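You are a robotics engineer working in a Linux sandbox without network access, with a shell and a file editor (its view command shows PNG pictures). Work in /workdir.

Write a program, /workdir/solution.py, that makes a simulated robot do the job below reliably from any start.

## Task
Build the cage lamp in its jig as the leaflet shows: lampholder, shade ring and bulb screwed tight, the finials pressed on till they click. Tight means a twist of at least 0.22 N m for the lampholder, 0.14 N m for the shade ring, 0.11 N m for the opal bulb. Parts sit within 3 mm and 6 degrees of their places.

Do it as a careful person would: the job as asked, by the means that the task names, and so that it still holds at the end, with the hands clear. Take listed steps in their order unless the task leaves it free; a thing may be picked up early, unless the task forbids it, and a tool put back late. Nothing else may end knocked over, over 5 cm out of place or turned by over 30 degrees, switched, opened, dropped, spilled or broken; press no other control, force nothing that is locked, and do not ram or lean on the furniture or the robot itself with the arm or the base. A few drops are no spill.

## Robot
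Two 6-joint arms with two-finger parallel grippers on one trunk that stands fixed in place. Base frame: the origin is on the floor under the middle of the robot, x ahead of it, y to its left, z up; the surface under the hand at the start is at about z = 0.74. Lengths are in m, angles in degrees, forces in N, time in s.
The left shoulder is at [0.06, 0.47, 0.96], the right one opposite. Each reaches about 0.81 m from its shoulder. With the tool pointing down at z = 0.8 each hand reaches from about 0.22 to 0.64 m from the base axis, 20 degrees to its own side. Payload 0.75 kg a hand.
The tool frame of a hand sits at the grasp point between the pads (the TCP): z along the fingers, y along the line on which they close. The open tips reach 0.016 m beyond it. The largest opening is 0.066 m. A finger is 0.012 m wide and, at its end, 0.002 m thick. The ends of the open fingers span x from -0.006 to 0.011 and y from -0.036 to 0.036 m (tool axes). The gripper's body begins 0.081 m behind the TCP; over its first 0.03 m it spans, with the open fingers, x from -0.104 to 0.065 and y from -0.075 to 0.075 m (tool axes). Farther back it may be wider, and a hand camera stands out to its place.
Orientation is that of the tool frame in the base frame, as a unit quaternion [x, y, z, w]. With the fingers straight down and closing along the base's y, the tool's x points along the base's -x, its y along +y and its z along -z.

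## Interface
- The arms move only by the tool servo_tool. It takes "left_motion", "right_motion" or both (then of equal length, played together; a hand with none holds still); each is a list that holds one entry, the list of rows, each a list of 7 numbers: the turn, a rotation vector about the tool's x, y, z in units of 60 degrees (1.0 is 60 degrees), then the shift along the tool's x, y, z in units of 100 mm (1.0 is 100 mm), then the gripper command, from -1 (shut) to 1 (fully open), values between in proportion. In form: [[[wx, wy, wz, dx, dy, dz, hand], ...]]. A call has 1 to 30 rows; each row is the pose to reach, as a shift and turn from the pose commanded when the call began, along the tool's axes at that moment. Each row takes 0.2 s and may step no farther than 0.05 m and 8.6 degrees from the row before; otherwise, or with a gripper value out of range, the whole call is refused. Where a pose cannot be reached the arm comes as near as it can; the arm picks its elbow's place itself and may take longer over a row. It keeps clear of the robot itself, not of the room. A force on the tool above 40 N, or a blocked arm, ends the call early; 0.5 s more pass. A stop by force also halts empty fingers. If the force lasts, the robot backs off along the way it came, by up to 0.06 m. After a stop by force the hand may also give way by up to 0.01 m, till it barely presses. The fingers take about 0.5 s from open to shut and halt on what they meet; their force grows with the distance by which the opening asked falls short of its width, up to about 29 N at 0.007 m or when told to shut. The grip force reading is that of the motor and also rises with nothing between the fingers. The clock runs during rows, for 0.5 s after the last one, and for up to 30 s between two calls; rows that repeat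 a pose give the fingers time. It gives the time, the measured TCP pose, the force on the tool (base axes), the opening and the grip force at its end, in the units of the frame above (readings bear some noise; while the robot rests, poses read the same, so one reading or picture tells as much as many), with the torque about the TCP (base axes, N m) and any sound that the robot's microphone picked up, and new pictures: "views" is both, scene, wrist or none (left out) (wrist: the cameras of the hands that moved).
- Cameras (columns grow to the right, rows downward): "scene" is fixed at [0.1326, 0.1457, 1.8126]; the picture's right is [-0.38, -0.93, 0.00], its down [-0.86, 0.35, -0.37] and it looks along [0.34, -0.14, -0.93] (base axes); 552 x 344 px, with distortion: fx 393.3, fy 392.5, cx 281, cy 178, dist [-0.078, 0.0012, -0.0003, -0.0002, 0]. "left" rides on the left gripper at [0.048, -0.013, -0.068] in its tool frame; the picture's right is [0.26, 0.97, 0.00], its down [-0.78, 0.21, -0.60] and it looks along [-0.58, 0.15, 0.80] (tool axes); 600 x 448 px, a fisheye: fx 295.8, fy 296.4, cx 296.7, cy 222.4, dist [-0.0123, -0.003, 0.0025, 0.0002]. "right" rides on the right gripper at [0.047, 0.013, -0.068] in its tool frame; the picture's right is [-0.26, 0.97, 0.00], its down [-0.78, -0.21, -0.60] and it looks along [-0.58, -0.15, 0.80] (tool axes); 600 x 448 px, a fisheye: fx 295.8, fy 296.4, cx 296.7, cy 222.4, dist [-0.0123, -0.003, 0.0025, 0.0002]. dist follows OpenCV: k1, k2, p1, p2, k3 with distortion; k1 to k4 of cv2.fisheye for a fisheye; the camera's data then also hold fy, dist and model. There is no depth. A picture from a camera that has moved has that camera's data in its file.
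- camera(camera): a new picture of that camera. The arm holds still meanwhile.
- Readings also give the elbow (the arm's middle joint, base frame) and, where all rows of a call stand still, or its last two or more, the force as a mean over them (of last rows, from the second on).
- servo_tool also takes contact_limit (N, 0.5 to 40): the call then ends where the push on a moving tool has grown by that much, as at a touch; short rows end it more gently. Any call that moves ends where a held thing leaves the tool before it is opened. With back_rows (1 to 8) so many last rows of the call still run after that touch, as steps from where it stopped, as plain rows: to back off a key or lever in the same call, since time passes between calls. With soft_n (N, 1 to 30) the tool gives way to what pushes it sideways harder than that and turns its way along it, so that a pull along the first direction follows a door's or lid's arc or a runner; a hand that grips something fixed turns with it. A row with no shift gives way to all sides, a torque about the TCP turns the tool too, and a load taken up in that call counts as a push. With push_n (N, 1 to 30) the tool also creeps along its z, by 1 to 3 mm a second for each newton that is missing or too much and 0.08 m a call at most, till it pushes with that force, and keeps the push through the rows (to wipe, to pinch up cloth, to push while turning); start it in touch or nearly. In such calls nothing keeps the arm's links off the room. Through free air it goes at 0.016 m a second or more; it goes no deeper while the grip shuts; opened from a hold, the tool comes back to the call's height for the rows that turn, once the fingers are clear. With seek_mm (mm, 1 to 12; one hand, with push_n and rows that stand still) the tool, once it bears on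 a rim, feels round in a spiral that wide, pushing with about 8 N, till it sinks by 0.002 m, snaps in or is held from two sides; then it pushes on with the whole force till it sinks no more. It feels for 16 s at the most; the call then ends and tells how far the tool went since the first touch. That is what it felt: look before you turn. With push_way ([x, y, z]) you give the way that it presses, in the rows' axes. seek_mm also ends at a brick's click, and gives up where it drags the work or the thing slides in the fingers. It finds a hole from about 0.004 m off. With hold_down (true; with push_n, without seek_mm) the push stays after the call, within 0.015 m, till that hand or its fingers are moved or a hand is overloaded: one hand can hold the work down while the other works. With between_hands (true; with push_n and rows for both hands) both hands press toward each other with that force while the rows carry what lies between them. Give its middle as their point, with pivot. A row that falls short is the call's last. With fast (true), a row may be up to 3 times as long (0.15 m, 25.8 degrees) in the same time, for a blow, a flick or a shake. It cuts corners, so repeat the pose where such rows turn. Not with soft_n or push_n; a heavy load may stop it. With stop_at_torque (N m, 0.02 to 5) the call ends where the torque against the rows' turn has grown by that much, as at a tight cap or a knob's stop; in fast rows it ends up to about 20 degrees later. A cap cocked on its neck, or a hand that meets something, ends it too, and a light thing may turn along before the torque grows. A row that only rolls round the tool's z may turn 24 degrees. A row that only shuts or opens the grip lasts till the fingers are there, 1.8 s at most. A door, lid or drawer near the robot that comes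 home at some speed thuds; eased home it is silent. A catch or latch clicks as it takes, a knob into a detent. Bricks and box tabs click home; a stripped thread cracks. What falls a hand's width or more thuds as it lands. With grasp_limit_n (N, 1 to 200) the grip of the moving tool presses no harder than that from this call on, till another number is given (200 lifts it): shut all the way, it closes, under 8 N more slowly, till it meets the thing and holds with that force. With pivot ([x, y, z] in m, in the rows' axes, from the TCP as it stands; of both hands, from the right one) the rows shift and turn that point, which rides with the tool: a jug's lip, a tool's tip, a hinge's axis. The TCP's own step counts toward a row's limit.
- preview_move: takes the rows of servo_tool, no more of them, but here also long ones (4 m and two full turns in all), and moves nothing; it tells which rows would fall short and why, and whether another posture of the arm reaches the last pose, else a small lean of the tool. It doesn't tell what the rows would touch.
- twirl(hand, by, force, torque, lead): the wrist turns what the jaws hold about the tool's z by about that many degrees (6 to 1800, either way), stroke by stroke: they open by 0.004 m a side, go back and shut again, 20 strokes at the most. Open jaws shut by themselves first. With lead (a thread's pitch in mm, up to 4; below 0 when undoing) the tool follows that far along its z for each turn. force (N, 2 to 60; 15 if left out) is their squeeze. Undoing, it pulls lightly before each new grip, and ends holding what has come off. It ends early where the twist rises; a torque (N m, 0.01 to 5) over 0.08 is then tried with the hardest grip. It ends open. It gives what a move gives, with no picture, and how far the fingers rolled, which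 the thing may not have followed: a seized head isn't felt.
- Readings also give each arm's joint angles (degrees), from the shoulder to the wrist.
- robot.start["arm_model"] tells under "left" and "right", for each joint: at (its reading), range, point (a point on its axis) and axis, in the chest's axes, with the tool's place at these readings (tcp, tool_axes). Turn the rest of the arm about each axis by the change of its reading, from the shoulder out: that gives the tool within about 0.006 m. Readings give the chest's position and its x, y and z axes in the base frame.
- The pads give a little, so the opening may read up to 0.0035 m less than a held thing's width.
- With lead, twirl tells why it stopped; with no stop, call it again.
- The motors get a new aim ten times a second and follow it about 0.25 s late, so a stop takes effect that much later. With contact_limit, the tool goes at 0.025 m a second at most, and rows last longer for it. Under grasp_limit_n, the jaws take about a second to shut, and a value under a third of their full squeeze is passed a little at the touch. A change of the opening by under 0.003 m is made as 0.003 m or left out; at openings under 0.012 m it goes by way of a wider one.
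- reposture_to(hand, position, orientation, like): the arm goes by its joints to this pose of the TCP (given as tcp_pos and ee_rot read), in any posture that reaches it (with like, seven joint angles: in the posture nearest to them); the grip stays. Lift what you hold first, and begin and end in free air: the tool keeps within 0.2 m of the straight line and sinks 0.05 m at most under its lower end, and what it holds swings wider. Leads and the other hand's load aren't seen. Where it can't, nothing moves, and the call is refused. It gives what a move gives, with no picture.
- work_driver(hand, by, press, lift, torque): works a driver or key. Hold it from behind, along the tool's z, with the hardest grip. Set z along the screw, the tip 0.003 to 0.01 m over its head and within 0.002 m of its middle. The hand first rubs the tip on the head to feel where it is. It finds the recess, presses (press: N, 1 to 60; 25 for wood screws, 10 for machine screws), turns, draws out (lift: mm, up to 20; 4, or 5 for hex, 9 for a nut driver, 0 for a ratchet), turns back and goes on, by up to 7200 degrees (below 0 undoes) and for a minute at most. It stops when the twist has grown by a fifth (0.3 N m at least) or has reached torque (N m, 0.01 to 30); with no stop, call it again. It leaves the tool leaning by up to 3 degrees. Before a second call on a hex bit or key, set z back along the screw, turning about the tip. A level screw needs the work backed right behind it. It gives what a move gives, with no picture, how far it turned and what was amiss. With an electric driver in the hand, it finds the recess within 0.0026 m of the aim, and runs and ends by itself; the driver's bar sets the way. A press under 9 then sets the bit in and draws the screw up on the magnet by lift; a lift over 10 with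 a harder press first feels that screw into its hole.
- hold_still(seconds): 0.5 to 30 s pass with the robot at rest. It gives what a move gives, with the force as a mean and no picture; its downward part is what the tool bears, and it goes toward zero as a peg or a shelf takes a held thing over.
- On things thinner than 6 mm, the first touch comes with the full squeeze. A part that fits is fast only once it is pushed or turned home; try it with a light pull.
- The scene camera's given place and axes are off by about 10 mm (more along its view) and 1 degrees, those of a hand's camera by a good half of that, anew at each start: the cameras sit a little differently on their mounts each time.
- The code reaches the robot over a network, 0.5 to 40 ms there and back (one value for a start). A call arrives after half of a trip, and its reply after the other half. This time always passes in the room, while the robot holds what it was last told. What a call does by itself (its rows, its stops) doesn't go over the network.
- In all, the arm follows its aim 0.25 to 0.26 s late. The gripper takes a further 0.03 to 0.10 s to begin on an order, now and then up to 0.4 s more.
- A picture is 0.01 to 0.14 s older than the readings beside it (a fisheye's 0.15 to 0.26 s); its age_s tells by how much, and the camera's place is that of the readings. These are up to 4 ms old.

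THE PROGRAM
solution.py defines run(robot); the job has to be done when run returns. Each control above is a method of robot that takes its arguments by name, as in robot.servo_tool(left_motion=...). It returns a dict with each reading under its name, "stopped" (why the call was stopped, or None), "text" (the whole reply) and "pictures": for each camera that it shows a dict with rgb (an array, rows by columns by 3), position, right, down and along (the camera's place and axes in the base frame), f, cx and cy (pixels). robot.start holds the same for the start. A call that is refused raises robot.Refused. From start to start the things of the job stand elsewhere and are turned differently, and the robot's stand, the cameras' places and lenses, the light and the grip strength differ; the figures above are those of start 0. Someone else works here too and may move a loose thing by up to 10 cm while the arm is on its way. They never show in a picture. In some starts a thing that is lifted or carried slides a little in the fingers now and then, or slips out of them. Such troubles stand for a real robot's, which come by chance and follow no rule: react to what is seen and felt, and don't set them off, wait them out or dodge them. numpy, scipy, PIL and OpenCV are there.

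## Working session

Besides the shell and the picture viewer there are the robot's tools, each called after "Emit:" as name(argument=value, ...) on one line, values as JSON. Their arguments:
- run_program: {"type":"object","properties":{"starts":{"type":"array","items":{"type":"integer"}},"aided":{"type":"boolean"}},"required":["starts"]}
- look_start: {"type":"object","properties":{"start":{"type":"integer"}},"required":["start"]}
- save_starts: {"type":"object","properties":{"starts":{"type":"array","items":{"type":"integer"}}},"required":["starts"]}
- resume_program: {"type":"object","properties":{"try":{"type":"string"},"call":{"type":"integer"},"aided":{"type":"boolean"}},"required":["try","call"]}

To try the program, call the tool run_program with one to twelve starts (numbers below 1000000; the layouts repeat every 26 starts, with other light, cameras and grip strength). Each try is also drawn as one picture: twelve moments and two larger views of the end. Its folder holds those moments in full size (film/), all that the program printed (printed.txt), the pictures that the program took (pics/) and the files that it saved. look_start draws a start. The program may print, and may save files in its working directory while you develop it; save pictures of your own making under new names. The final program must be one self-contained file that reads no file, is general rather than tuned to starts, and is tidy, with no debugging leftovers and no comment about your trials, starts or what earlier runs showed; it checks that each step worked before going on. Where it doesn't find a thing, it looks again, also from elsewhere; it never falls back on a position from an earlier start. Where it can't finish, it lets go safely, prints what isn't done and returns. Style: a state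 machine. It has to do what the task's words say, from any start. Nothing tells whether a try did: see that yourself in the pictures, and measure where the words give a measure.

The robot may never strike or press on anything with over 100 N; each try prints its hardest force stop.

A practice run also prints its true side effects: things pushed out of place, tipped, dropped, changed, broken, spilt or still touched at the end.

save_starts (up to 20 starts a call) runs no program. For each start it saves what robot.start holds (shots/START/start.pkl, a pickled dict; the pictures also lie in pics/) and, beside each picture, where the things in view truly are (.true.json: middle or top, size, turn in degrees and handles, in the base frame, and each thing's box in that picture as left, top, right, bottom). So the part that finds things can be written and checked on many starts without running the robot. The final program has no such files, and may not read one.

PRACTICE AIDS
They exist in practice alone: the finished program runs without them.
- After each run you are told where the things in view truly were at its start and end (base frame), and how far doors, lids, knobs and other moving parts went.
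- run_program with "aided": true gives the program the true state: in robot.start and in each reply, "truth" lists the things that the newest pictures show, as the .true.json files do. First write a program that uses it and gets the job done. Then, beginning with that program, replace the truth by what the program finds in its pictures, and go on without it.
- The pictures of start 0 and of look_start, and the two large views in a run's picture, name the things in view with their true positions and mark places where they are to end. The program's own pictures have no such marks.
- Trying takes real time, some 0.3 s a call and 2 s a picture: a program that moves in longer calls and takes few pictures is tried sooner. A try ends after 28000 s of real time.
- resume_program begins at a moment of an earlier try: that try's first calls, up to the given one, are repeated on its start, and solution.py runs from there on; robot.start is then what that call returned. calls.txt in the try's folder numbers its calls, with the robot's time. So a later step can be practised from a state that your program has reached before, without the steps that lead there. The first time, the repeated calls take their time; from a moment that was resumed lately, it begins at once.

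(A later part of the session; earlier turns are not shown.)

```bash
cd /workdir && cat src/k_job.py src/g_parts.py
```

```text
# ------------------------------------------------------------ state machine

class Job:
    """Each state is a method that does one piece of the work and returns the next state."""

    PATIENCE = 8

    def __init__(self, robot, cell=None):
        self.cell = cell or Cell(robot)
        self.carries, self.tidied, self.setbacks = [], [], Counter()
        self.wanted, self.turner, self.lost, self.goes = next(iter(ASSEMBLY)), None, False, 0

    def run(self, state):
        while state:
            state = self.step(state)

    def step(self, state):
        try:
            return state()
        except (Setback, self.cell.robot.Refused) as setback:
            print(f"{state.__name__}: {setback}")
            self.setbacks[len(self.cell.fitted)] += 1
            self.lost = isinstance(setback, Lost)
            return self.recover if self.failures < self.PATIENCE + 3 else self.finish

    @property
    def failures(self):
        """How often the present step has gone wrong."""
        return self.setbacks[len(self.cell.fitted)]

    @property
    def carry(self):
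        return self.carries[0]

    def survey(self):
        """Looks over the table."""
        cell = self.cell
        for arm in cell.arms:
            arm.take_aim()
        cell.take_stock(cell.scan(0.004 * self.failures))
        return self.tidy

    def tidy(self):
        """Moves parts away from the jig that the growing lamp would put out of reach."""
        cell, order = self.cell, list(ASSEMBLY)
        lamp = finished_lamp(cell.jig)
        for thing in cell.things:
            if (thing.name in order[order.index(self.wanted) + 1:] and not thing.seat and thing not in self.tidied
                    and norm((thing.middle - cell.jig.middle)[:2]) < 0.19):
                self.tidied.append(thing)
                earlier = order[:order.index(thing.name)]
                gone = [thing] + [other for other in cell.things if other.name in earlier]
                obstacles = Obstacles(np.vstack([cell.spheres(gone)] + [part.spheres() for part in lamp if part.name in earlier]))
                if min(thing.grips.costs_at(arm, thing.place, LIFT, obstacles).min() for arm in cell.arms) > 1.8:
                    self.carries = next(Carrier(cell, [thing]).aside(), [])
                    if self.carries:
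                        return self.fetch
        return self.choose

    def choose(self):
        """Picks the leaflet's next step and plans its carries."""
        cell, self.carries, self.turner = self.cell, [], None
        if self.failures >= self.PATIENCE:
            return self.finish
        for self.wanted in ASSEMBLY:
            seats = seats_for(self.wanted, cell.fitted)
            if seats:
                loose = [thing for thing in cell.named(self.wanted) if not thing.seat]
                if not loose:
                    return self.search_table
                self.carries = Carrier(cell, loose).plan(seats[0])
                if not self.carries:
                    raise Setback(f"no way was found to carry the {self.wanted}")
                return self.fetch
        return self.finish

    def fetch(self):
        """Brings the hand in front of the thing and looks whether it is still there."""
        cell, carry = self.cell, self.carry
        arm, thing, tool = carry.arm, carry.thing, carry.thing.place @ carry.hold
        arm.opening = opening_for(carry.width)
        cell.go(arm, arm.joints(arm.before(tool)), arm.joints([tool, raised(tool, cell.lift_for(thing))]))
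        if arm.other.load:
            ways = arm.other.slack() * (1 + min(self.failures, 2) / 2)
            fit = cell.measure([Guess([thing], ways)], [cell.look(arm), cell.look(arm.other)], 0.0016)
        else:
            fit = cell.measure([Guess([thing], resting(thing.name, 0.002))], [cell.look(arm)])
        if fit.support[thing] < LIKELY:
            raise Lost(f"the {thing.name} is not where it was")
        thing.place = shifted(fit.places[thing], fit.drifts[0])
        return self.grasp

    def grasp(self):
        """Closes the fingers on the thing and lifts it, or takes it over from the other hand."""
        cell, carry = self.cell, self.carry
        arm, thing, place, giver = carry.arm, carry.thing, carry.thing.place, carry.arm.other
        if giver.load:
            giver.grip = inverse(giver.tool) @ place
        arm.settle(place @ carry.hold, thing.middle, 0.0015, 0.002)
        arm.move_fingers(0)
        cell.heard = ""
        if not max(carry.width - 0.005, 0.002) < arm.width < carry.width + 0.003:
            raise Lost(f"the fingers missed the {thing.name}")
        lift = cell.lift_for(thing)
        arm.take(thing, inverse(arm.tool) @ place)
        carry.square_up()
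        if giver.load:
            giver.let_go(giver.held)
        else:
            arm.slide(raised(arm.tool, lift))
        return self.bring

    def bring(self):
        """Carries the thing to a point over its seat, or to where the other hand takes it."""
        cell, carry, arm = self.cell, self.carry, self.carry.arm
        if len(self.carries) > 1:
            cell.go(arm, arm.joints(carry.tool(0)))
            self.carries.pop(0)
            return self.fetch
        cell.go(arm, arm.joints(carry.tool(carry.seat.entry + HOVER)), arm.joints([carry.tool(0), arm.before(carry.tool(0))]))
        self.goes = 0
        return self.align if carry.seat.base else self.set_down

    def set_down(self):
        """Leaves the thing on the table."""
        carry = self.carry
        carry.arm.slide(carry.tool(-0.003), 0.008)
        carry.arm.let_go(carry.width)
        carry.thing.place = carry.goal
        return self.tidy

    def align(self):
        """Measures the held part against the lamp: from its own hand, and from the other one at as many sides as it takes."""
        cell, carry, arm = self.cell, self.carry, self.carry.arm
        spared = arm.spheres(arm.joints([carry.tool(0), arm.before(carry.tool(0))]), OPEN).reshape(-1, 4)
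        views = [cell.look(arm)]
        for _ in range(3):
            more = cell.watch(arm.other, carry.landmarks(cell.pins_for(carry)), spared, beside=views)
            if more or len(views) == 1:
                views += more
                cell.gauge_load(carry, views, 1 + 0.3 * (self.goes > 0) + min(self.failures, 3) / 3)
            if not more or norm(carry.doubt) < (0.0004 if self.failures else 0.0006):
                break
        return self.probe if carry.thing.name in LIGHT else self.insert

    def insert(self):
        """Lowers a firmly held part past each rim on its way and onto its seat, by feel."""
        carry, name = self.carry, self.carry.thing.name
        for rim in carry.seat.rims:
            for go in range(6):
                if not carry.past(rim):
                    carry.try_rim(rim, go, self.failures)
            if not carry.past(rim):
                raise Setback(f"the {name} did not go in")
        if not carry.sink_to(THREADS[name].travel if name in THREADS else 0):
            raise Setback(f"the {name} did not go all the way down")
        return self.screw if name in THREADS else self.release

    def probe(self):
        """Has one go at the seat with a part that may swing in the fingers."""
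        carry = self.carry
        carry.try_rim(carry.seat.entry, self.goes, self.failures)
        self.goes += 1
        if not carry.past(carry.seat.entry):
            return self.back_off
        return self.press if carry.thing.name == "finial" else self.lower

    def lower(self):
        """Lowers that part all the way, and looks whether it has gone in or has only swung aside."""
        cell, carry = self.cell, self.carry
        for step in (0.009, 0.013):
            carry.ease_down(step)
            cell.gauge_load(carry, [cell.look(arm) for arm in cell.arms], 1.3)
            if carry.offset > 0.004 or not carry.past(carry.seat.entry):
                break
            if carry.height < 0.003:
                return self.release
        return self.back_off

    def back_off(self):
        """Lifts the part after a miss, so that it springs back in the pads."""
        self.carry.withdraw()
        if self.goes > 3:
            raise Setback(f"the {self.carry.thing.name} did not go in")
        return self.align

    def press(self):
        """Presses the finial down, harder each time, until it is heard to click."""
        carry = self.carry
        for force, wiggle in ((12, 0), (17, 3), (22, 4)):
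            if not carry.arm.emptied:
                with suppress(Stopped):
                    carry.arm.press(carry.tool(carry.height), carry.thing.middle, force, wiggle)
            if "snap" in self.cell.heard or "click" in self.cell.heard:
                return self.leave
        raise Setback("the finial did not click")

    def screw(self):
        """Leaves the part on its thread and takes the best grip for turning."""
        cell, carry = self.cell, self.carry
        self.turner = turner = Turner(cell, carry.thing, carry.seat, self.turner.turns if self.turner else 0.0)
        if carry.arm.load:
            carry.arm.let_go(carry.width)
        carry.thing.place, arm = turner.place, turner.arm
        arm.opening = opening_for(turner.width)
        cell.go(arm, arm.joints(arm.before(turner.tool(0))), arm.joints(turner.sweep(0, turner.steps)))
        arm.slide(turner.tool(0))
        return self.tighten

    def tighten(self):
        """Gives the part one more stroke; it has to get tight after about the turns that its thread has."""
        turner, thing = self.turner, self.carry.thing
        turner.stroke()
        if not turner.tight:
            if turner.turns > turner.thread.turns + 3:
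                raise Lost(f"the {thing.name} does not get tight")
            return self.tighten
        if turner.turns < turner.thread.turns - 1.5:
            raise Setback(f"the {thing.name} jams on its thread")
        return self.leave

    def leave(self):
        """Lets go of a part that is fast."""
        hand, carry = self.turner or self.carry, self.carries.pop()
        carry.thing.seat, carry.thing.place = carry.seat, carry.seat.place
        hand.arm.let_go(hand.width)
        return self.choose

    def release(self):
        """Leaves the part on its seat."""
        self.carry.arm.let_go(self.carry.width)
        return self.verify

    def verify(self):
        """Looks whether the part sits on its seat; if it seems not to, looks again from elsewhere."""
        cell, carry, thing = self.cell, self.carry, self.carry.thing
        views = [cell.look(arm) for arm in cell.arms]
        for arm in (*cell.arms, None):
            if cell.perch(thing, carry.goal, carry.seat.rims, views) > LIKELY and carry.height < 0.004:
                thing.seat, thing.place = carry.seat, thing.place if thing.name in LIGHT else carry.seat.place
                return self.choose
            if arm:
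                views = views[-2:] + cell.watch(arm, carry.landmarks(), beside=views[-1:])
        raise Lost(f"the {thing.name} is not on its seat")

    def recover(self):
        """Frees the hands from whatever they met, and goes on with what they still hold."""
        cell = self.cell
        if not self.carries:
            return self.choose if cell.things else self.survey
        for arm in cell.arms:
            if arm.emptied:
                arm.load, self.lost = None, True
        carry, arm = self.carry, (self.turner or self.carry).arm
        if not arm.load and norm(arm.tool[:3, 3] - carry.thing.middle) < carry.thing.shape.radius + 0.02:
            arm.troubles.append(arm.q)
            arm.let_go(carry.width)
        if not cell.holder:
            return self.search if self.lost else self.screw if self.turner else self.choose
        if carry.at_seat and arm.load:
            carry.withdraw()
        return self.replan if self.failures > 1 else self.bring if arm.load else self.fetch

    def replan(self):
        """Finds another way with the held part: to its seat, or to the table, from where it is taken anew."""
        cell, arm, name = self.cell, self.cell.holder, self.carry.thing.name
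        arm.troubles.append(arm.q)
        carrier = Carrier(cell, [arm.load])
        onward = name == self.wanted and self.failures < self.PATIENCE and (self.failures % 3 or name in PEGS)
        plan = onward and carrier.plan(seats_for(name, cell.fitted)[0]) or next(carrier.aside(), None)
        if plan:
            self.carries = plan
            return self.bring
        cell.lay_down(arm)
        return self.search

    def search(self):
        """Looks for a lost part: on the lamp if it was there, and on the table around its last place."""
        cell, carry, thing = self.cell, self.carry, self.carry.thing
        point = thing.middle
        if carry.at_seat:
            views = [view for arm in cell.arms for view in cell.watch(arm, carry.landmarks())]
            if cell.perch(thing, carry.goal, carry.seat.rims, views) > SURE:
                return self.choose
        cell.things.remove(thing)
        self.carries = []
        cell.find_more(thing.name, cell.look_round(point), point)
        return self.tidy

    def search_table(self):
        """Looks all over the table for the part that is wanted next."""
        if not self.cell.find_more(self.wanted, self.cell.scan(0.04 + 0.004 * self.failures)):
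            raise Setback(f"no {self.wanted} was found")
        return self.choose

    def finish(self):
        """Clears the hands and tells what is not done."""
        cell = self.cell
        for arm in cell.arms:
            with suppress(Setback, cell.robot.Refused):
                if arm.load:
                    cell.lay_down(arm)
                cell.go(arm, posture(arm.side, *PARK))
        undone = KIT - Counter(thing.name for thing in cell.fitted)
        print("Not fitted: " + ", ".join(f"{count} x {name}" for name, count in undone.items()) if undone else "The lamp is built.")


def run(robot):
    job = Job(robot)
    job.run(job.survey)
# ------------------------------------------------------------------- parts

def round_pinches(width, *levels, yaws=(0,)):
    """Pinches across a round thing; a level is a height, a depth in the fingers and a cost."""
    return [((0, 0, height), polar(1, rad(yaw)), width, depth, cost) for height, depth, cost in levels for yaw in yaws]


def rib_pinches():
    """Pinches across a rib, the better the nearer to its foot; those with the very tips are for one that lies."""
    pinches = []
    for piece, share, depth, cost in ((1, 0.5, 5, 0), (2, 0.15, 5, 0.2), (2, 0.45, 5, 0.3), (2, 0.75, 5, 0.5), (3, 0.3, 5, 0.7),
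                                      (3, 0.75, 5, 1), (4, 0.6, 5, 1.3), (1, 0.4, 13.5, 2.5), (2, 0.2, 13.5, 2.5)):
        start, end = RIB_PATH[piece:piece + 2]
        for axis, width in ((np.cross(end - start, (0, 1, 0)), 5), (np.array([0, 1, 0]), 4))[:1 if depth > 10 else 2]:
            pinches += [(start + share * (end - start), sign * axis, width, depth, cost) for sign in (1, -1)]
    return pinches


# For each kind of part: how many turns about its axis leave it looking the same, and where it is pinched.
HOLDS = {
    "cord grip": (6, round_pinches(14, (52, 3, 0), (68, 3, 0.6), yaws=(30,))),
    "collar": (24, round_pinches(54, (9, 10, 0), (11, 11, 0.3))),
    "hub": (6, round_pinches(29, (34, 10, 0), (36, 11, 0.5), yaws=(0, 15, 30, 45))),
    "lampholder": (24, round_pinches(38, (38, 4, 0), (28, 6, 0.2))),
    "sleeve": (24, round_pinches(44, (32, 4, 0))),
    "shade ring": (24, round_pinches(54, (7, 12, 0), (9, 12, 0.5))),
    "bulb": (24, round_pinches(51, (75, 2, 0)) + round_pinches(26, (13, 8, 1.5))
             + [((0, 0, 76), (0.95, 0, slant), 51, 7, 1) for slant in (0.31, -0.31)]),
    "rib": (1, rib_pinches()),
    "hoop": (6, [(polar(76.3, rad(at), 2.5), polar(sign, rad(at)), 9, 8, abs(at - 30) / 40)
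                 for at in (20, 30, 40) for sign in (1, -1)]),
    "finial": (24, round_pinches(15, (9, 12.5, 0), (10, 12.5, 0.5))),
}
RIB_HOMES = [pose((0.0198, 0.165 + 0.05 * k, 0.026), rot(1, rad(2.85))) for k in range(6)]
GRIP_HOME, BULB_HOME = pose((0.105, -0.195, 0.004)), pose((0.105, -0.381, 0.004))
RAISED = [box(-60, 60, -60, 60, 0, 33), box(70, 140, -420, -160, 0, 26), box(-10, 50, 135, 445, 0, 26),
          box(-165, 35, -395, -305, 0, 14)]
NOTHING = np.zeros((0, 4))

# Shares of a thing's outline that the pictures must show: to find it, and to find it again close by.
SURE, LIKELY = 0.5, 0.38


def resting(name, shift):
    """The freedom of a thing that lies loose."""
    if name in ("hoop", "rib", "cord grip", "bulb"):
        return freedom(shift, 2, 5, 0.001)
    return freedom(shift, spin=7)


def seated(thing):
    """The freedom of a part on its seat."""
    if thing.name == "rib":
        return np.hstack([swings(thing, thing.place[:3, 3], thing.place[:3, :3], (1, 1.5, 2.5)), freedom(0.0005, lift=0.001)])
    return freedom(0.001, 1.5, 3, 0.002)


def symmetry(name):
    return HOLDS[name][0] if name in HOLDS else 1


@cache
def shape_of(name):
    return SHAPES[name]()


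@cache
def grips_of(name):
    return Grips(shape_of(name), *HOLDS[name])


class Thing:
    def __init__(self, name, place=None):
        self.name, self.place = name, place
        self.round = symmetry(name) > 6
        self.seat = None

    @property
    def shape(self):
        return shape_of(self.name)

    @property
    def grips(self):
        return grips_of(self.name)

    @property
    def middle(self):
        return apply(self.place, self.shape.middle)

    def spheres(self, place=None):
        beads = apply(self.place if place is None else place, self.shape.beads)
        return np.c_[beads, np.full(len(beads), self.shape.bead)]
```

```bash
cd /workdir && cat src/j_cell.py src/f_plan.py
```

```text
# -------------------------------------------------------------------- cell

# Poses of a hand over the table: x, distance to its own side, z, and inward yaw and lean.
SURVEY = [(0.44, 0.42, 1.06, -5, -8), (0.42, 0.52, 1.04, 80, 10), (0.5, 0.39, 1.04, 50, -20), (0.46, 0.24, 1.07, 20, 0),
          (0.42, 0.25, 1.04, -25, -25), (0.38, 0.10, 1.04, -70, -12), (0.29, 0.14, 1.04, 5, -5), (0.42, 0.06, 1.03, 45, 25)]
PARK = (0.27, 0.42, 1.07, 20, 0)
STEM = ("cord grip", "hub", "lampholder", "shade ring", "bulb")


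def posture(side, x, y, z, yaw, lean):
    s = SIDES[side]
    return backward(side, pose([x, -s * y, z], tool_axes(s * rad(yaw), rad(lean))))


class Cell:
    """The robot and what it knows of the things on the table."""

    def __init__(self, robot):
        self.robot, self.things, self.heard = robot, [], ""
        self.floor, self.sway = 0.96, np.eye(4)
        self.arms = [Arm(self, side) for side in SIDES]
        for arm in self.arms:
            arm.read(robot.start)
            arm.linkage.mount = inverse(told_pose(robot.start, arm.side)) @ told_camera(robot.start["pictures"][arm.side])

    def call(self, name, **arguments):
        reply = getattr(self.robot, name)(**arguments)
        for arm in self.arms:
            arm.read(reply)
        self.heard += reply["text"]
        return reply

    def look(self, arm):
        return View(arm, self.robot.camera(camera=arm.side)["pictures"][arm.side])

    def named(self, name):
        return [thing for thing in self.things if thing.name == name]

    @property
    def jig(self):
        return self.named("jig")[0]

    @property
    def fitted(self):
        return self.named("jig") + [thing for thing in self.things if thing.seat]

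    @property
    def holder(self):
        return next((arm for arm in self.arms if arm.load), None)

    def spheres(self, without=()):
        return np.vstack([BODY] + [thing.spheres() for thing in self.things if thing not in without])

    def lift_for(self, thing):
        """How far a thing has to rise to come free."""
        for seat in seats_for(thing.name, self.fitted):
            off = apply(inverse(seat.place), thing.place[:3, 3])
            if norm(off[:2]) < 0.015:
                return max(seat.entry + HOVER - off[2], 0.003)
        return LIFT

    def free_spots(self, radius):
        """Clear places on the table that both hands reach, best first."""
        spots = apply(self.jig.place, np.stack(np.meshgrid(np.arange(-0.19, 0.12, 0.02), np.arange(-0.3, 0.4, 0.02), 0), -1).reshape(-1, 3))
        room = cKDTree(self.spheres()[:, :2]).query(spots[:, :2])[0] - radius
        reach = np.max([norm(spots[:, :2] - shoulder(side)[:2], axis=1) for side in SIDES], 0)
        costs = np.maximum(reach, 0.58) - np.minimum(room, 0.07) - 0.7 * np.minimum(norm(spots - self.jig.place[:3, 3], axis=1), 0.2)
        return [pose(spots[k]) for k in np.argsort(costs) if room[k] > 0.03 and spots[k, 0] > SLAB[0] + 0.1]

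    def path_to(self, arm, goal, margin=0.022):
        without = [own.load for own in self.arms]
        return route(arm, goal, Obstacles(np.vstack([self.spheres(without), arm.other.spheres()]), self.floor), margin)

    def go(self, arm, goal, then=()):
        """Takes an arm to a posture. The other arm makes room for that and for the postures to follow."""
        other, idle = arm.other, posture(arm.other.side, *PARK)
        movable = not other.load and travel(other.q, idle) > 0.03
        crowded = Obstacles(other.spheres(), 0).gaps(arm.spheres(np.array([goal, *then]))).min() < 0.02
        path = None if crowded and movable else self.path_to(arm, goal)
        if path is None and movable:
            self.go_alone(other, idle)
        self.go_alone(arm, goal, path)

    def go_alone(self, arm, goal, path=None):
        for margin in (0.022, 0.008, 0.002):
            path = self.path_to(arm, goal, margin) if path is None else path
        if path is None:
            arm.troubles.append(goal)
            raise Setback(f"no path was found for the {arm.side} arm")
        arm.follow(path, 0.035 if arm.load else 0.045)
        arm.arrive(goal)

    def lay_down(self, arm):
        """Lowers the load to the table just as it hangs in the fingers, and lets it go."""
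        thing, clutter = arm.load, Obstacles(self.spheres([arm.load]), 0)
        drop = (arm.spheres() @ [0, 0, 1, -1]).min() - TABLE
        for spot, yaw in product(self.free_spots(0.03)[::3], SIXTHS):
            tool = shifted(turned(arm.tool, yaw * UP, thing.middle), np.r_[spot[:2, 3] - thing.middle[:2], -drop])
            postures = arm.linkage.joints(np.array([raised(tool, 0.02), tool, arm.before(tool)]))
            if arm.strain(postures).max() < 2 and clutter.gaps(arm.spheres(postures)).min() > 0.015:
                self.go(arm, postures[0])
                arm.slide(tool)
                return arm.let_go(arm.held)
        raise Setback(f"there is no room to put the {thing.name} down")

    def watch(self, arm, points, spared=NOTHING, **wishes):
        """Views of the points by an empty hand that keeps clear of the spared spheres: one, or none."""
        screens = np.vstack([self.spheres(), arm.other.spheres(loaded=False)])
        for _, goal in viewpoints(arm, points, Obstacles(np.vstack([screens, spared])), screens, **wishes)[:4]:
            with suppress(Stopped):
                if travel(goal, arm.q) < 0.001:
                    if arm.opening < OPEN:
                        arm.move_fingers(OPEN)
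                    return [self.look(arm)]
                path = self.path_to(arm, goal)
                if path is not None:
                    arm.opening = OPEN
                    self.go_alone(arm, goal, path)
                    return [self.look(arm)]
        return []

    def measure(self, guesses, views, drift=0.001, landmarks=()):
        return Fit(guesses, views, lambda thing: self.spheres([thing]), drift, landmarks)

    def sway_lamp(self, sway):
        for thing in self.fitted[1:]:
            thing.place = sway @ inverse(self.sway) @ thing.place
        self.sway = sway

    def gauge(self, ways, views):
        """Measures things, each within its ways, against the jig and the lamp's stem. The stem may sway a little,
        and it may have turned for good in its socket, which shows until the ribs cover their slots."""
        self.sway_lamp(np.eye(4))
        jig, stem = self.jig, [thing for thing in self.fitted if thing.name in STEM]
        guesses = [Guess([thing], ways[thing]) for thing in ways] + [Guess([jig])]
        if stem:
            spin = 2 * (sum(thing.name == "rib" for thing in self.fitted) < KIT["rib"])
            guesses.append(Guess(stem, np.hstack([swings(stem[0], jig.middle, np.eye(3), (0.4, 0.4, spin)), freedom(0.0003)])))
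        fit = self.measure(guesses, views, 0.0016, [jig] + stem)
        self.sway_lamp(guesses[-1].move)
        self.sway = self.sway @ turned(np.eye(4), -rotvec(self.sway[:3, :3]) * UP, jig.middle)
        return fit

    def pins_for(self, carry):
        """The ribs whose pins take the carried part."""
        return self.named("rib") if carry.thing.name == "hoop" else [carry.seat.base] * (carry.thing.name == "finial")

    def gauge_load(self, carry, views, slack):
        """Measures how a part sits in the fingers, and where the pins stand that take it."""
        arm, thing, ribs = carry.arm, carry.thing, self.pins_for(carry)
        if thing.name == "rib":
            carry.square_up()
        for rib in ribs:
            rib.place = pose(rib.seat.place[:3, 3], rib.place[:3, :3])
        fit = self.gauge({thing: slack * arm.slack(), **{rib: seated(rib) for rib in ribs}}, views)
        if fit.support[thing] < LIKELY:
            raise Setback(f"the {thing.name} is not seen in the hand")
        for rib in ribs:
            rib.place = fit.places[rib]
        arm.take(thing, inverse(arm.tool) @ fit.places[thing])
        carry.doubt = max((fit.doubt(thing, *meeting) for meeting in carry.meetings(ribs).items()), key=norm)
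        if thing.name == "hoop":
            carry.aim_at_pins(ribs)

    def perch(self, thing, seat_place, rims, views):
        """Puts a part where the views show it best: on its seat, or caught on a rim over it. Returns the support."""
        found = []
        for height in (0, *rims):
            thing.place = seat_place @ pose(height * UP)
            fit = self.gauge({thing: seated(thing)}, views)
            found.append((fit.support[thing], fit.places[thing]))
        support, thing.place = max(found, key=lambda fit: fit[0])
        return support

    def chart(self, views, near=None):
        """A chart of the whole table, or of its part near a point."""
        corners = apply(self.jig.place, oblong(-0.25, 0.33, -0.66, 0.66, 0))[:, :2]
        low, high = corners.min(0), corners.max(0)
        return Chart(views, low, high) if near is None else Chart(views, *(np.clip(near[:2], low, high) + [[-0.2], [0.2]]))

    def candidates(self, name, chart, levels, most, ways):
        """Poses for a kind of thing that is not placed yet, each with its support, best first."""
        spheres, stands = self.spheres(), self.named("racks") + [self.jig]
        taken, under = cKDTree(self.spheres(stands)[:, :2]), cKDTree(np.vstack([t.spheres()[:, :2] for t in stands]))

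        def allowed(point):
            on_stand = under.query(point[:2])[0] < (0.008 if point[2] < TABLE + 0.005 else 0.006 + shape_of(name).radius / 2)
            return taken.query(point[:2])[0] > 0.008 and on_stand == (point[2] > TABLE + 0.005)

        found = [max((try_guess(name, guess, ways, chart.views, spheres) for guess in group), key=lambda fit: fit[0])
                 for group in chart.guesses(name, levels, most, allowed)]
        return sorted(found, key=lambda fit: -fit[0] * (0.85 + 0.15 * fit[1][2, 2]))

    def adopt(self, name, found, count=1, least=SURE):
        """Adds things at the best of the found poses that are sure enough and apart."""
        for support, place in found:
            thing = Thing(name, place)
            if (support > least and len(self.named(name)) < count
                    and all(norm(thing.middle - like.middle) > 0.014 for like in self.named(name))):
                self.things.append(thing)

    def look_round(self, point):
        """Views of the table about a point, from above and from several sides."""
        points = np.r_[point[:2], TABLE + 0.02] + np.vstack([ring(0.04, 0, 6), ring(0.1, 0, 12)])
        spared = balls(-120, 120, -120, 120, 0, 100, 50) + np.r_[point[:2], TABLE, 0]
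        arm, views = min(self.arms, key=lambda arm: norm(shoulder(arm.side) - point)), []
        for _ in range(3):
            views += self.watch(arm, points, spared, far=0.24, dip=rad(55), beside=views)
        return views

    def find_more(self, name, views, near=None):
        """Looks for one more thing of a kind: near a point, or all over the table and then closer
        at doubtful places. Tells whether it was found."""
        count = len(self.named(name)) + 1
        found = self.candidates(name, self.chart(views, near), [0, 0.012, 0.024], 6, resting(name, 0.004)) if views else []
        self.adopt(name, found, count)
        doubtful = [place[:3, 3] for _, place in found[:2] if near is None]
        return len(self.named(name)) == count or any(self.find_more(name, self.look_round(spot), spot) for spot in doubtful)

    def scan(self, rise=0.0):
        """Views of the whole table from both hands."""
        left, right = self.arms
        views = []
        for arm, stops in ((right, SURVEY[::-1]), (left, SURVEY)):
            for x, y, z, yaw, lean in stops:
                goal = posture(arm.side, x, y, z + rise, yaw, lean + 200 * rise)
                if Obstacles(self.spheres()).gaps(arm.spheres(goal)).min() > 0.02:
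                    with suppress(Setback):
                        self.go(arm, goal)
                        views.append(self.look(arm))
        return views

    def take_stock(self, views):
        """Calibrates the arms on views of the whole table, and finds the jig, the racks, the leaflet and the parts."""
        calibrate(views, 0.002, 20)
        calibrate(views, 0.0015, 6)
        self.adopt("jig", sorted((try_guess("jig", guess, freedom(0.004, spin=1.5), views, NOTHING)
                                  for guess in Chart(views, (0.25, -0.4), (0.7, 0.7)).jig_guesses()), key=lambda fit: -fit[0]))
        if not self.things:
            raise Setback("the jig was not found")
        jig, racks = self.jig, Thing("racks", self.jig.place)
        calibrate(views, 0.00125, 3, [apply(jig.place, corners.reshape(-1, 3) / 1000) for corners in RAISED])
        racks.place = self.measure([Guess([racks], freedom(0.002, spin=0.7))], views).places[racks]
        jig.place = try_guess("jig", racks.place, freedom(0.001), views, NOTHING)[1]
        self.things.append(racks)
        chart, home = self.chart(views), racks.place
        self.adopt("leaflet", self.candidates("leaflet", chart, [0], 2, freedom(0.012, 1, 2)), least=0)
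        self.adopt("rib", [try_guess("rib", home @ t, freedom(0.002, 1, 2, 0.001), views, self.spheres()) for t in RIB_HOMES], 6, LIKELY)
        self.adopt("cord grip", [try_guess("cord grip", home @ GRIP_HOME, freedom(0.002, 1, 5), views, self.spheres())], 1, LIKELY)
        self.adopt("bulb", [try_guess("bulb", home @ BULB_HOME, freedom(0.002, 2, lift=0.002), views, self.spheres())])
        for name, height in (("hub", 0), ("hoop", 0.012), ("collar", 0), ("shade ring", 0.024), ("sleeve", 0), ("bulb", 0),
                             ("lampholder", 0.024), ("finial", 0)):
            if not self.named(name):
                self.adopt(name, self.candidates(name, chart, [height], 2 + 4 * KIT[name] // 3, resting(name, 0.004)), KIT[name])
        self.floor = TABLE
        for name in (KIT - Counter(thing.name for thing in self.things)).elements():
            self.find_more(name, views)
# ---------------------------------------------------------------- planning

class Obstacles:
    """A floor, the robot's slab and a set of spheres, to keep other spheres away from."""

    SIGHT = 0.035

    def __init__(self, spheres, floor=TABLE):
        self.floor = floor
        sizes = BEAD * 1.5 ** np.ceil(np.log(np.maximum(spheres[:, 3] / BEAD, 1)) / np.log(1.5) - 0.2)
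        self.groups = [(cKDTree(spheres[sizes == size, :3], leafsize=32, balanced_tree=False),
                        spheres[sizes == size, 3].max()) for size in np.unique(sizes)]

    def gaps(self, spheres, headroom=1.0):
        """The room around each sphere; of its height over the floor only one part in headroom counts."""
        centres, radii = spheres[..., :3], spheres[..., 3]
        gaps = np.minimum((centres[..., 2] - self.floor - radii) / headroom, self.SIGHT)
        gaps = np.minimum(gaps, norm(np.maximum(centres[..., ::2] - SLAB, 0), axis=-1) - radii)
        for tree, size in self.groups:
            reach = radii + size + self.SIGHT
            near = ((centres > tree.mins - reach[..., None]) & (centres < tree.maxes + reach[..., None])).all(-1)
            for batch in (near & (radii < 0.01), near & (radii >= 0.01)):
                if batch.any():
                    found = tree.query(centres[batch], eps=0.05, distance_upper_bound=reach[batch].max())[0]
                    gaps[batch] = np.minimum(gaps[batch], found - size - radii[batch])
        return gaps

    def crowding(self, spheres):
        """A cost for each set of a hand's spheres: infinite if any of them has too little room."""
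        radii = spheres[..., 3]
        room = self.gaps(spheres) - 0.0005 - 0.3 * np.minimum(radii, 0.025)
        cost = 2 * (np.clip(1 - room / np.minimum(0.02, 2 * radii), 0, 1) ** 2 * np.where(radii > 0.005, 1, 0.4)).max(-1)
        return np.where(room.min(-1) > 0, cost, np.inf)


def clearance(one, other):
    """The least gap between two sets of spheres."""
    return (cdist(one[:, :3], other[:, :3]) - one[:, 3:] - other[:, 3]).min()


def shortest(lengths):
    """The shortest way from node 0 to node 1."""
    total, after = lengths[:, 1].copy(), np.ones(len(lengths), int)
    total[1] = 0
    for _ in range(5):
        ways = lengths + total
        better = ways.min(1) < total
        total, after = np.where(better, ways.min(1), total), np.where(better, ways.argmin(1), after)
    path = [0]
    while path[-1] != 1:
        path.append(after[path[-1]])
    return path


def route(arm, goal, obstacles, margin=0.022):
    """A short path of postures to the goal that keeps a margin, less so next to its ends."""
    def gaps(postures):
        return obstacles.gaps(arm.spheres(postures), headroom=3)

    def clear(a, b):
        path = np.linspace(a, b, int(travel(a, b) / 0.012) + 3)[1:-1]
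        for part in (path[2::5], np.delete(path, np.s_[2::5], 0)):
            need = np.minimum((spare + 4 * margin * travel(part[:, None], ends)[..., None]).min(1), margin)
            if (gaps(part) < need).any():
                return False
        return True

    ends = np.array([arm.q, goal])
    spare = gaps(ends) - 0.002
    if clear(*ends):
        return ends[1:]
    tools = [arm.linkage.tool(q) for q in ends]
    for count in (30, 200):
        stops = [raised(backed(t, back), height) for t in tools
                 for height, back in ((0.04, 0), (0.09, 0), (0.16, 0), (0.24, 0), (0, 0.06), (0.06, 0.06), (0.12, 0.12))]
        stops += [shifted(t, by) for t in tools for by in CHANCE.normal([0, 0, 0.06], 0.05, (count // 3, 3))]
        for share in CHANCE.uniform(-0.1, 1.1, count):
            t = shifted(between(*tools, share), CHANCE.normal([-0.04, 0, 0.1], 0.09))
            stops.append(turned(t, CHANCE.normal(0, 0.3, 3), t[:3, 3]))
        nodes = arm.linkage.joints(np.array(stops))
        mixes = nodes[CHANCE.integers(len(nodes), size=(2, count))]
        nodes = np.vstack([nodes, np.hstack([mixes[0, :, :3], ends[CHANCE.integers(2, size=count), 3:]]), mixes.mean(0)])
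        nodes = nodes[np.isfinite(arm.strain(nodes))]
        nodes = np.vstack([ends, nodes[gaps(nodes).min(-1) > margin]])
        lengths, passed = travel(nodes[:, None], nodes) + 0.03, set()
        for _ in range(2 * count + 40):
            path = shortest(lengths)
            for i, j in zip(path, path[1:]):
                if (i, j) not in passed and not clear(nodes[i], nodes[j]):
                    lengths[i, j] = lengths[j, i] = 1e3
                    lengths[[i, j]] += 0.02
                    break
                passed.add((i, j))
            else:
                return nodes[path[1:]]
    return None


def viewpoints(arm, points, obstacles, screens, far=0.15, dip=rad(28), beside=()):
    """Postures from which the arm's camera sees the points past the screens, best first and each
    with its cost. They look from other sides than the views beside."""
    count, centre = 2500, points.mean(0)
    lens = arm.linkage.lens()
    yaws, dips = CHANCE.uniform(-np.pi, np.pi, count), CHANCE.uniform(rad(8), rad(85), count)
    eyes = centre - far * CHANCE.uniform(1, 1.9, (count, 1)) * polar(np.cos(dips), yaws, -np.sin(dips))
    axes = tool_axes(yaws + CHANCE.normal(0, 0.25, count), np.pi / 2 - dips - CHANCE.uniform(0.1, 0.85, count))
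    tools = np.concatenate([arm.tool[None], pose(eyes - axes @ lens[:3, 3], axes)])
    postures = np.vstack([arm.q, arm.linkage.joints(tools[1:])])
    cameras = tools @ lens
    sight = centre - cameras[:, :3, 3]
    costs = (0.4 * arm.strain(postures) + 1.2 * np.abs(np.log(norm(sight, axis=1) / far)) + 0.8 * travel(postures, arm.q)
             + 1.5 * (np.arcsin(-unit(sight)[:, 2]) - dip) ** 2 + 2 * (1 - (unit(sight) * cameras[:, :3, 2]).sum(1)))
    for view in beside:
        alike = (unit(sight[:, :2]) @ unit((centre - view.eye)[:2])) ** 2
        costs += np.where((alike > 0.8) & (view.linkage is arm.linkage), np.inf, 1.2 * alike)
    costs[0] -= 0.3
    order = np.argsort(np.nan_to_num(costs, nan=np.inf))[:min(400, np.isfinite(costs).sum())]
    order = order[obstacles.gaps(arm.spheres(postures[order], OPEN), headroom=1.5).min(-1) > 0.02][:100]
    for k in order:
        rays = unit(apply(inverse(cameras[k]), points))
        lost = hidden(cameras[k, :3, 3], points, np.vstack([screens, placed(tools[k], fingers(OPEN))]), 0.008)
        costs[k] += 4 * (lost | (rays[:, 2] < 0.55) | (np.abs(rays[:, 1]) > 0.65)).mean()
    return [(costs[k], postures[k]) for k in sorted(order, key=costs.__getitem__)]


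class Grips:
    """The ways to hold a kind of thing, as tool poses in its frame: a row for each style,
    and in it a copy for each turn that leaves the thing looking the same."""

    PAD = 0.003
    ANGLES = rad(np.r_[np.arange(-180, 180, 12), np.outer((1, -1), (30, 40, 44, 52, 56)).ravel()])

    def __init__(self, shape, turns, pinches):
        own = cKDTree(shape.beads)
        styles = []
        for point, axis, width, depth, cost in pinches:
            across = unit(np.array(axis, float))
            down = unit(across * across[2] - UP)
            hand = hand_balls(opening_for(width / 1000))
            for angle in self.ANGLES:
                along = turn(across * angle) @ down
                axes = np.c_[np.cross(across, along), across, along]
                t = pose(np.array(point) / 1000 - axes @ [self.PAD, 0, depth / 1000], axes)
                way_in = np.vstack([placed(backed(t, back), hand) for back in np.linspace(0, STAND_OFF, 6)])
                shut = placed(t, fingers(width / 1000))
                if ((own.query(way_in[:, :3])[0] > BEAD + 1.15 * way_in[:, 3]).all()
                        and (own.query(shut[:, :3])[0] > 0.0005 + shut[:, 3]).all()):
                    styles.append((t, width / 1000, cost))
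        poses, self.widths, self.costs = (np.array(column) for column in zip(*styles))
        self.turns = pose(axes=rot(2, 2 * np.pi * np.arange(turns) / turns))
        self.poses = self.turns @ poses[:, None]

    def including(self, hold, width):
        """These grips and one more style."""
        more = copy(self)
        more.poses = np.concatenate([self.poses, [self.turns @ hold]])
        more.widths, more.costs = np.r_[self.widths, width], np.r_[self.costs, 0]
        return more

    def costs_at(self, arm, place, lift, obstacles):
        """What it costs the arm to take the thing from a place or to leave it there, with each grip,
        if the thing has to rise by lift to come free."""
        tools = place @ self.poses
        stages = [tools, arm.before(tools), raised(tools, lift), arm.before(tools, 0.5)]
        postures = arm.linkage.joints(np.array(stages))
        costs = arm.strain(postures).max(0) + self.costs[:, None] / 2
        costs[(np.ptp(postures, axis=0) > 1.5).any(-1)] = np.inf
        for width in np.unique(self.widths):
            crowding = np.zeros(costs.shape)
            for stage in postures:
                chosen = np.isfinite(costs + crowding) & (self.widths == width)[:, None]
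                spheres = arm.spheres(stage[chosen], opening_for(width), loaded=False)
                crowding[chosen] = np.maximum(crowding[chosen], obstacles.crowding(spheres))
            costs += crowding
        return costs
```

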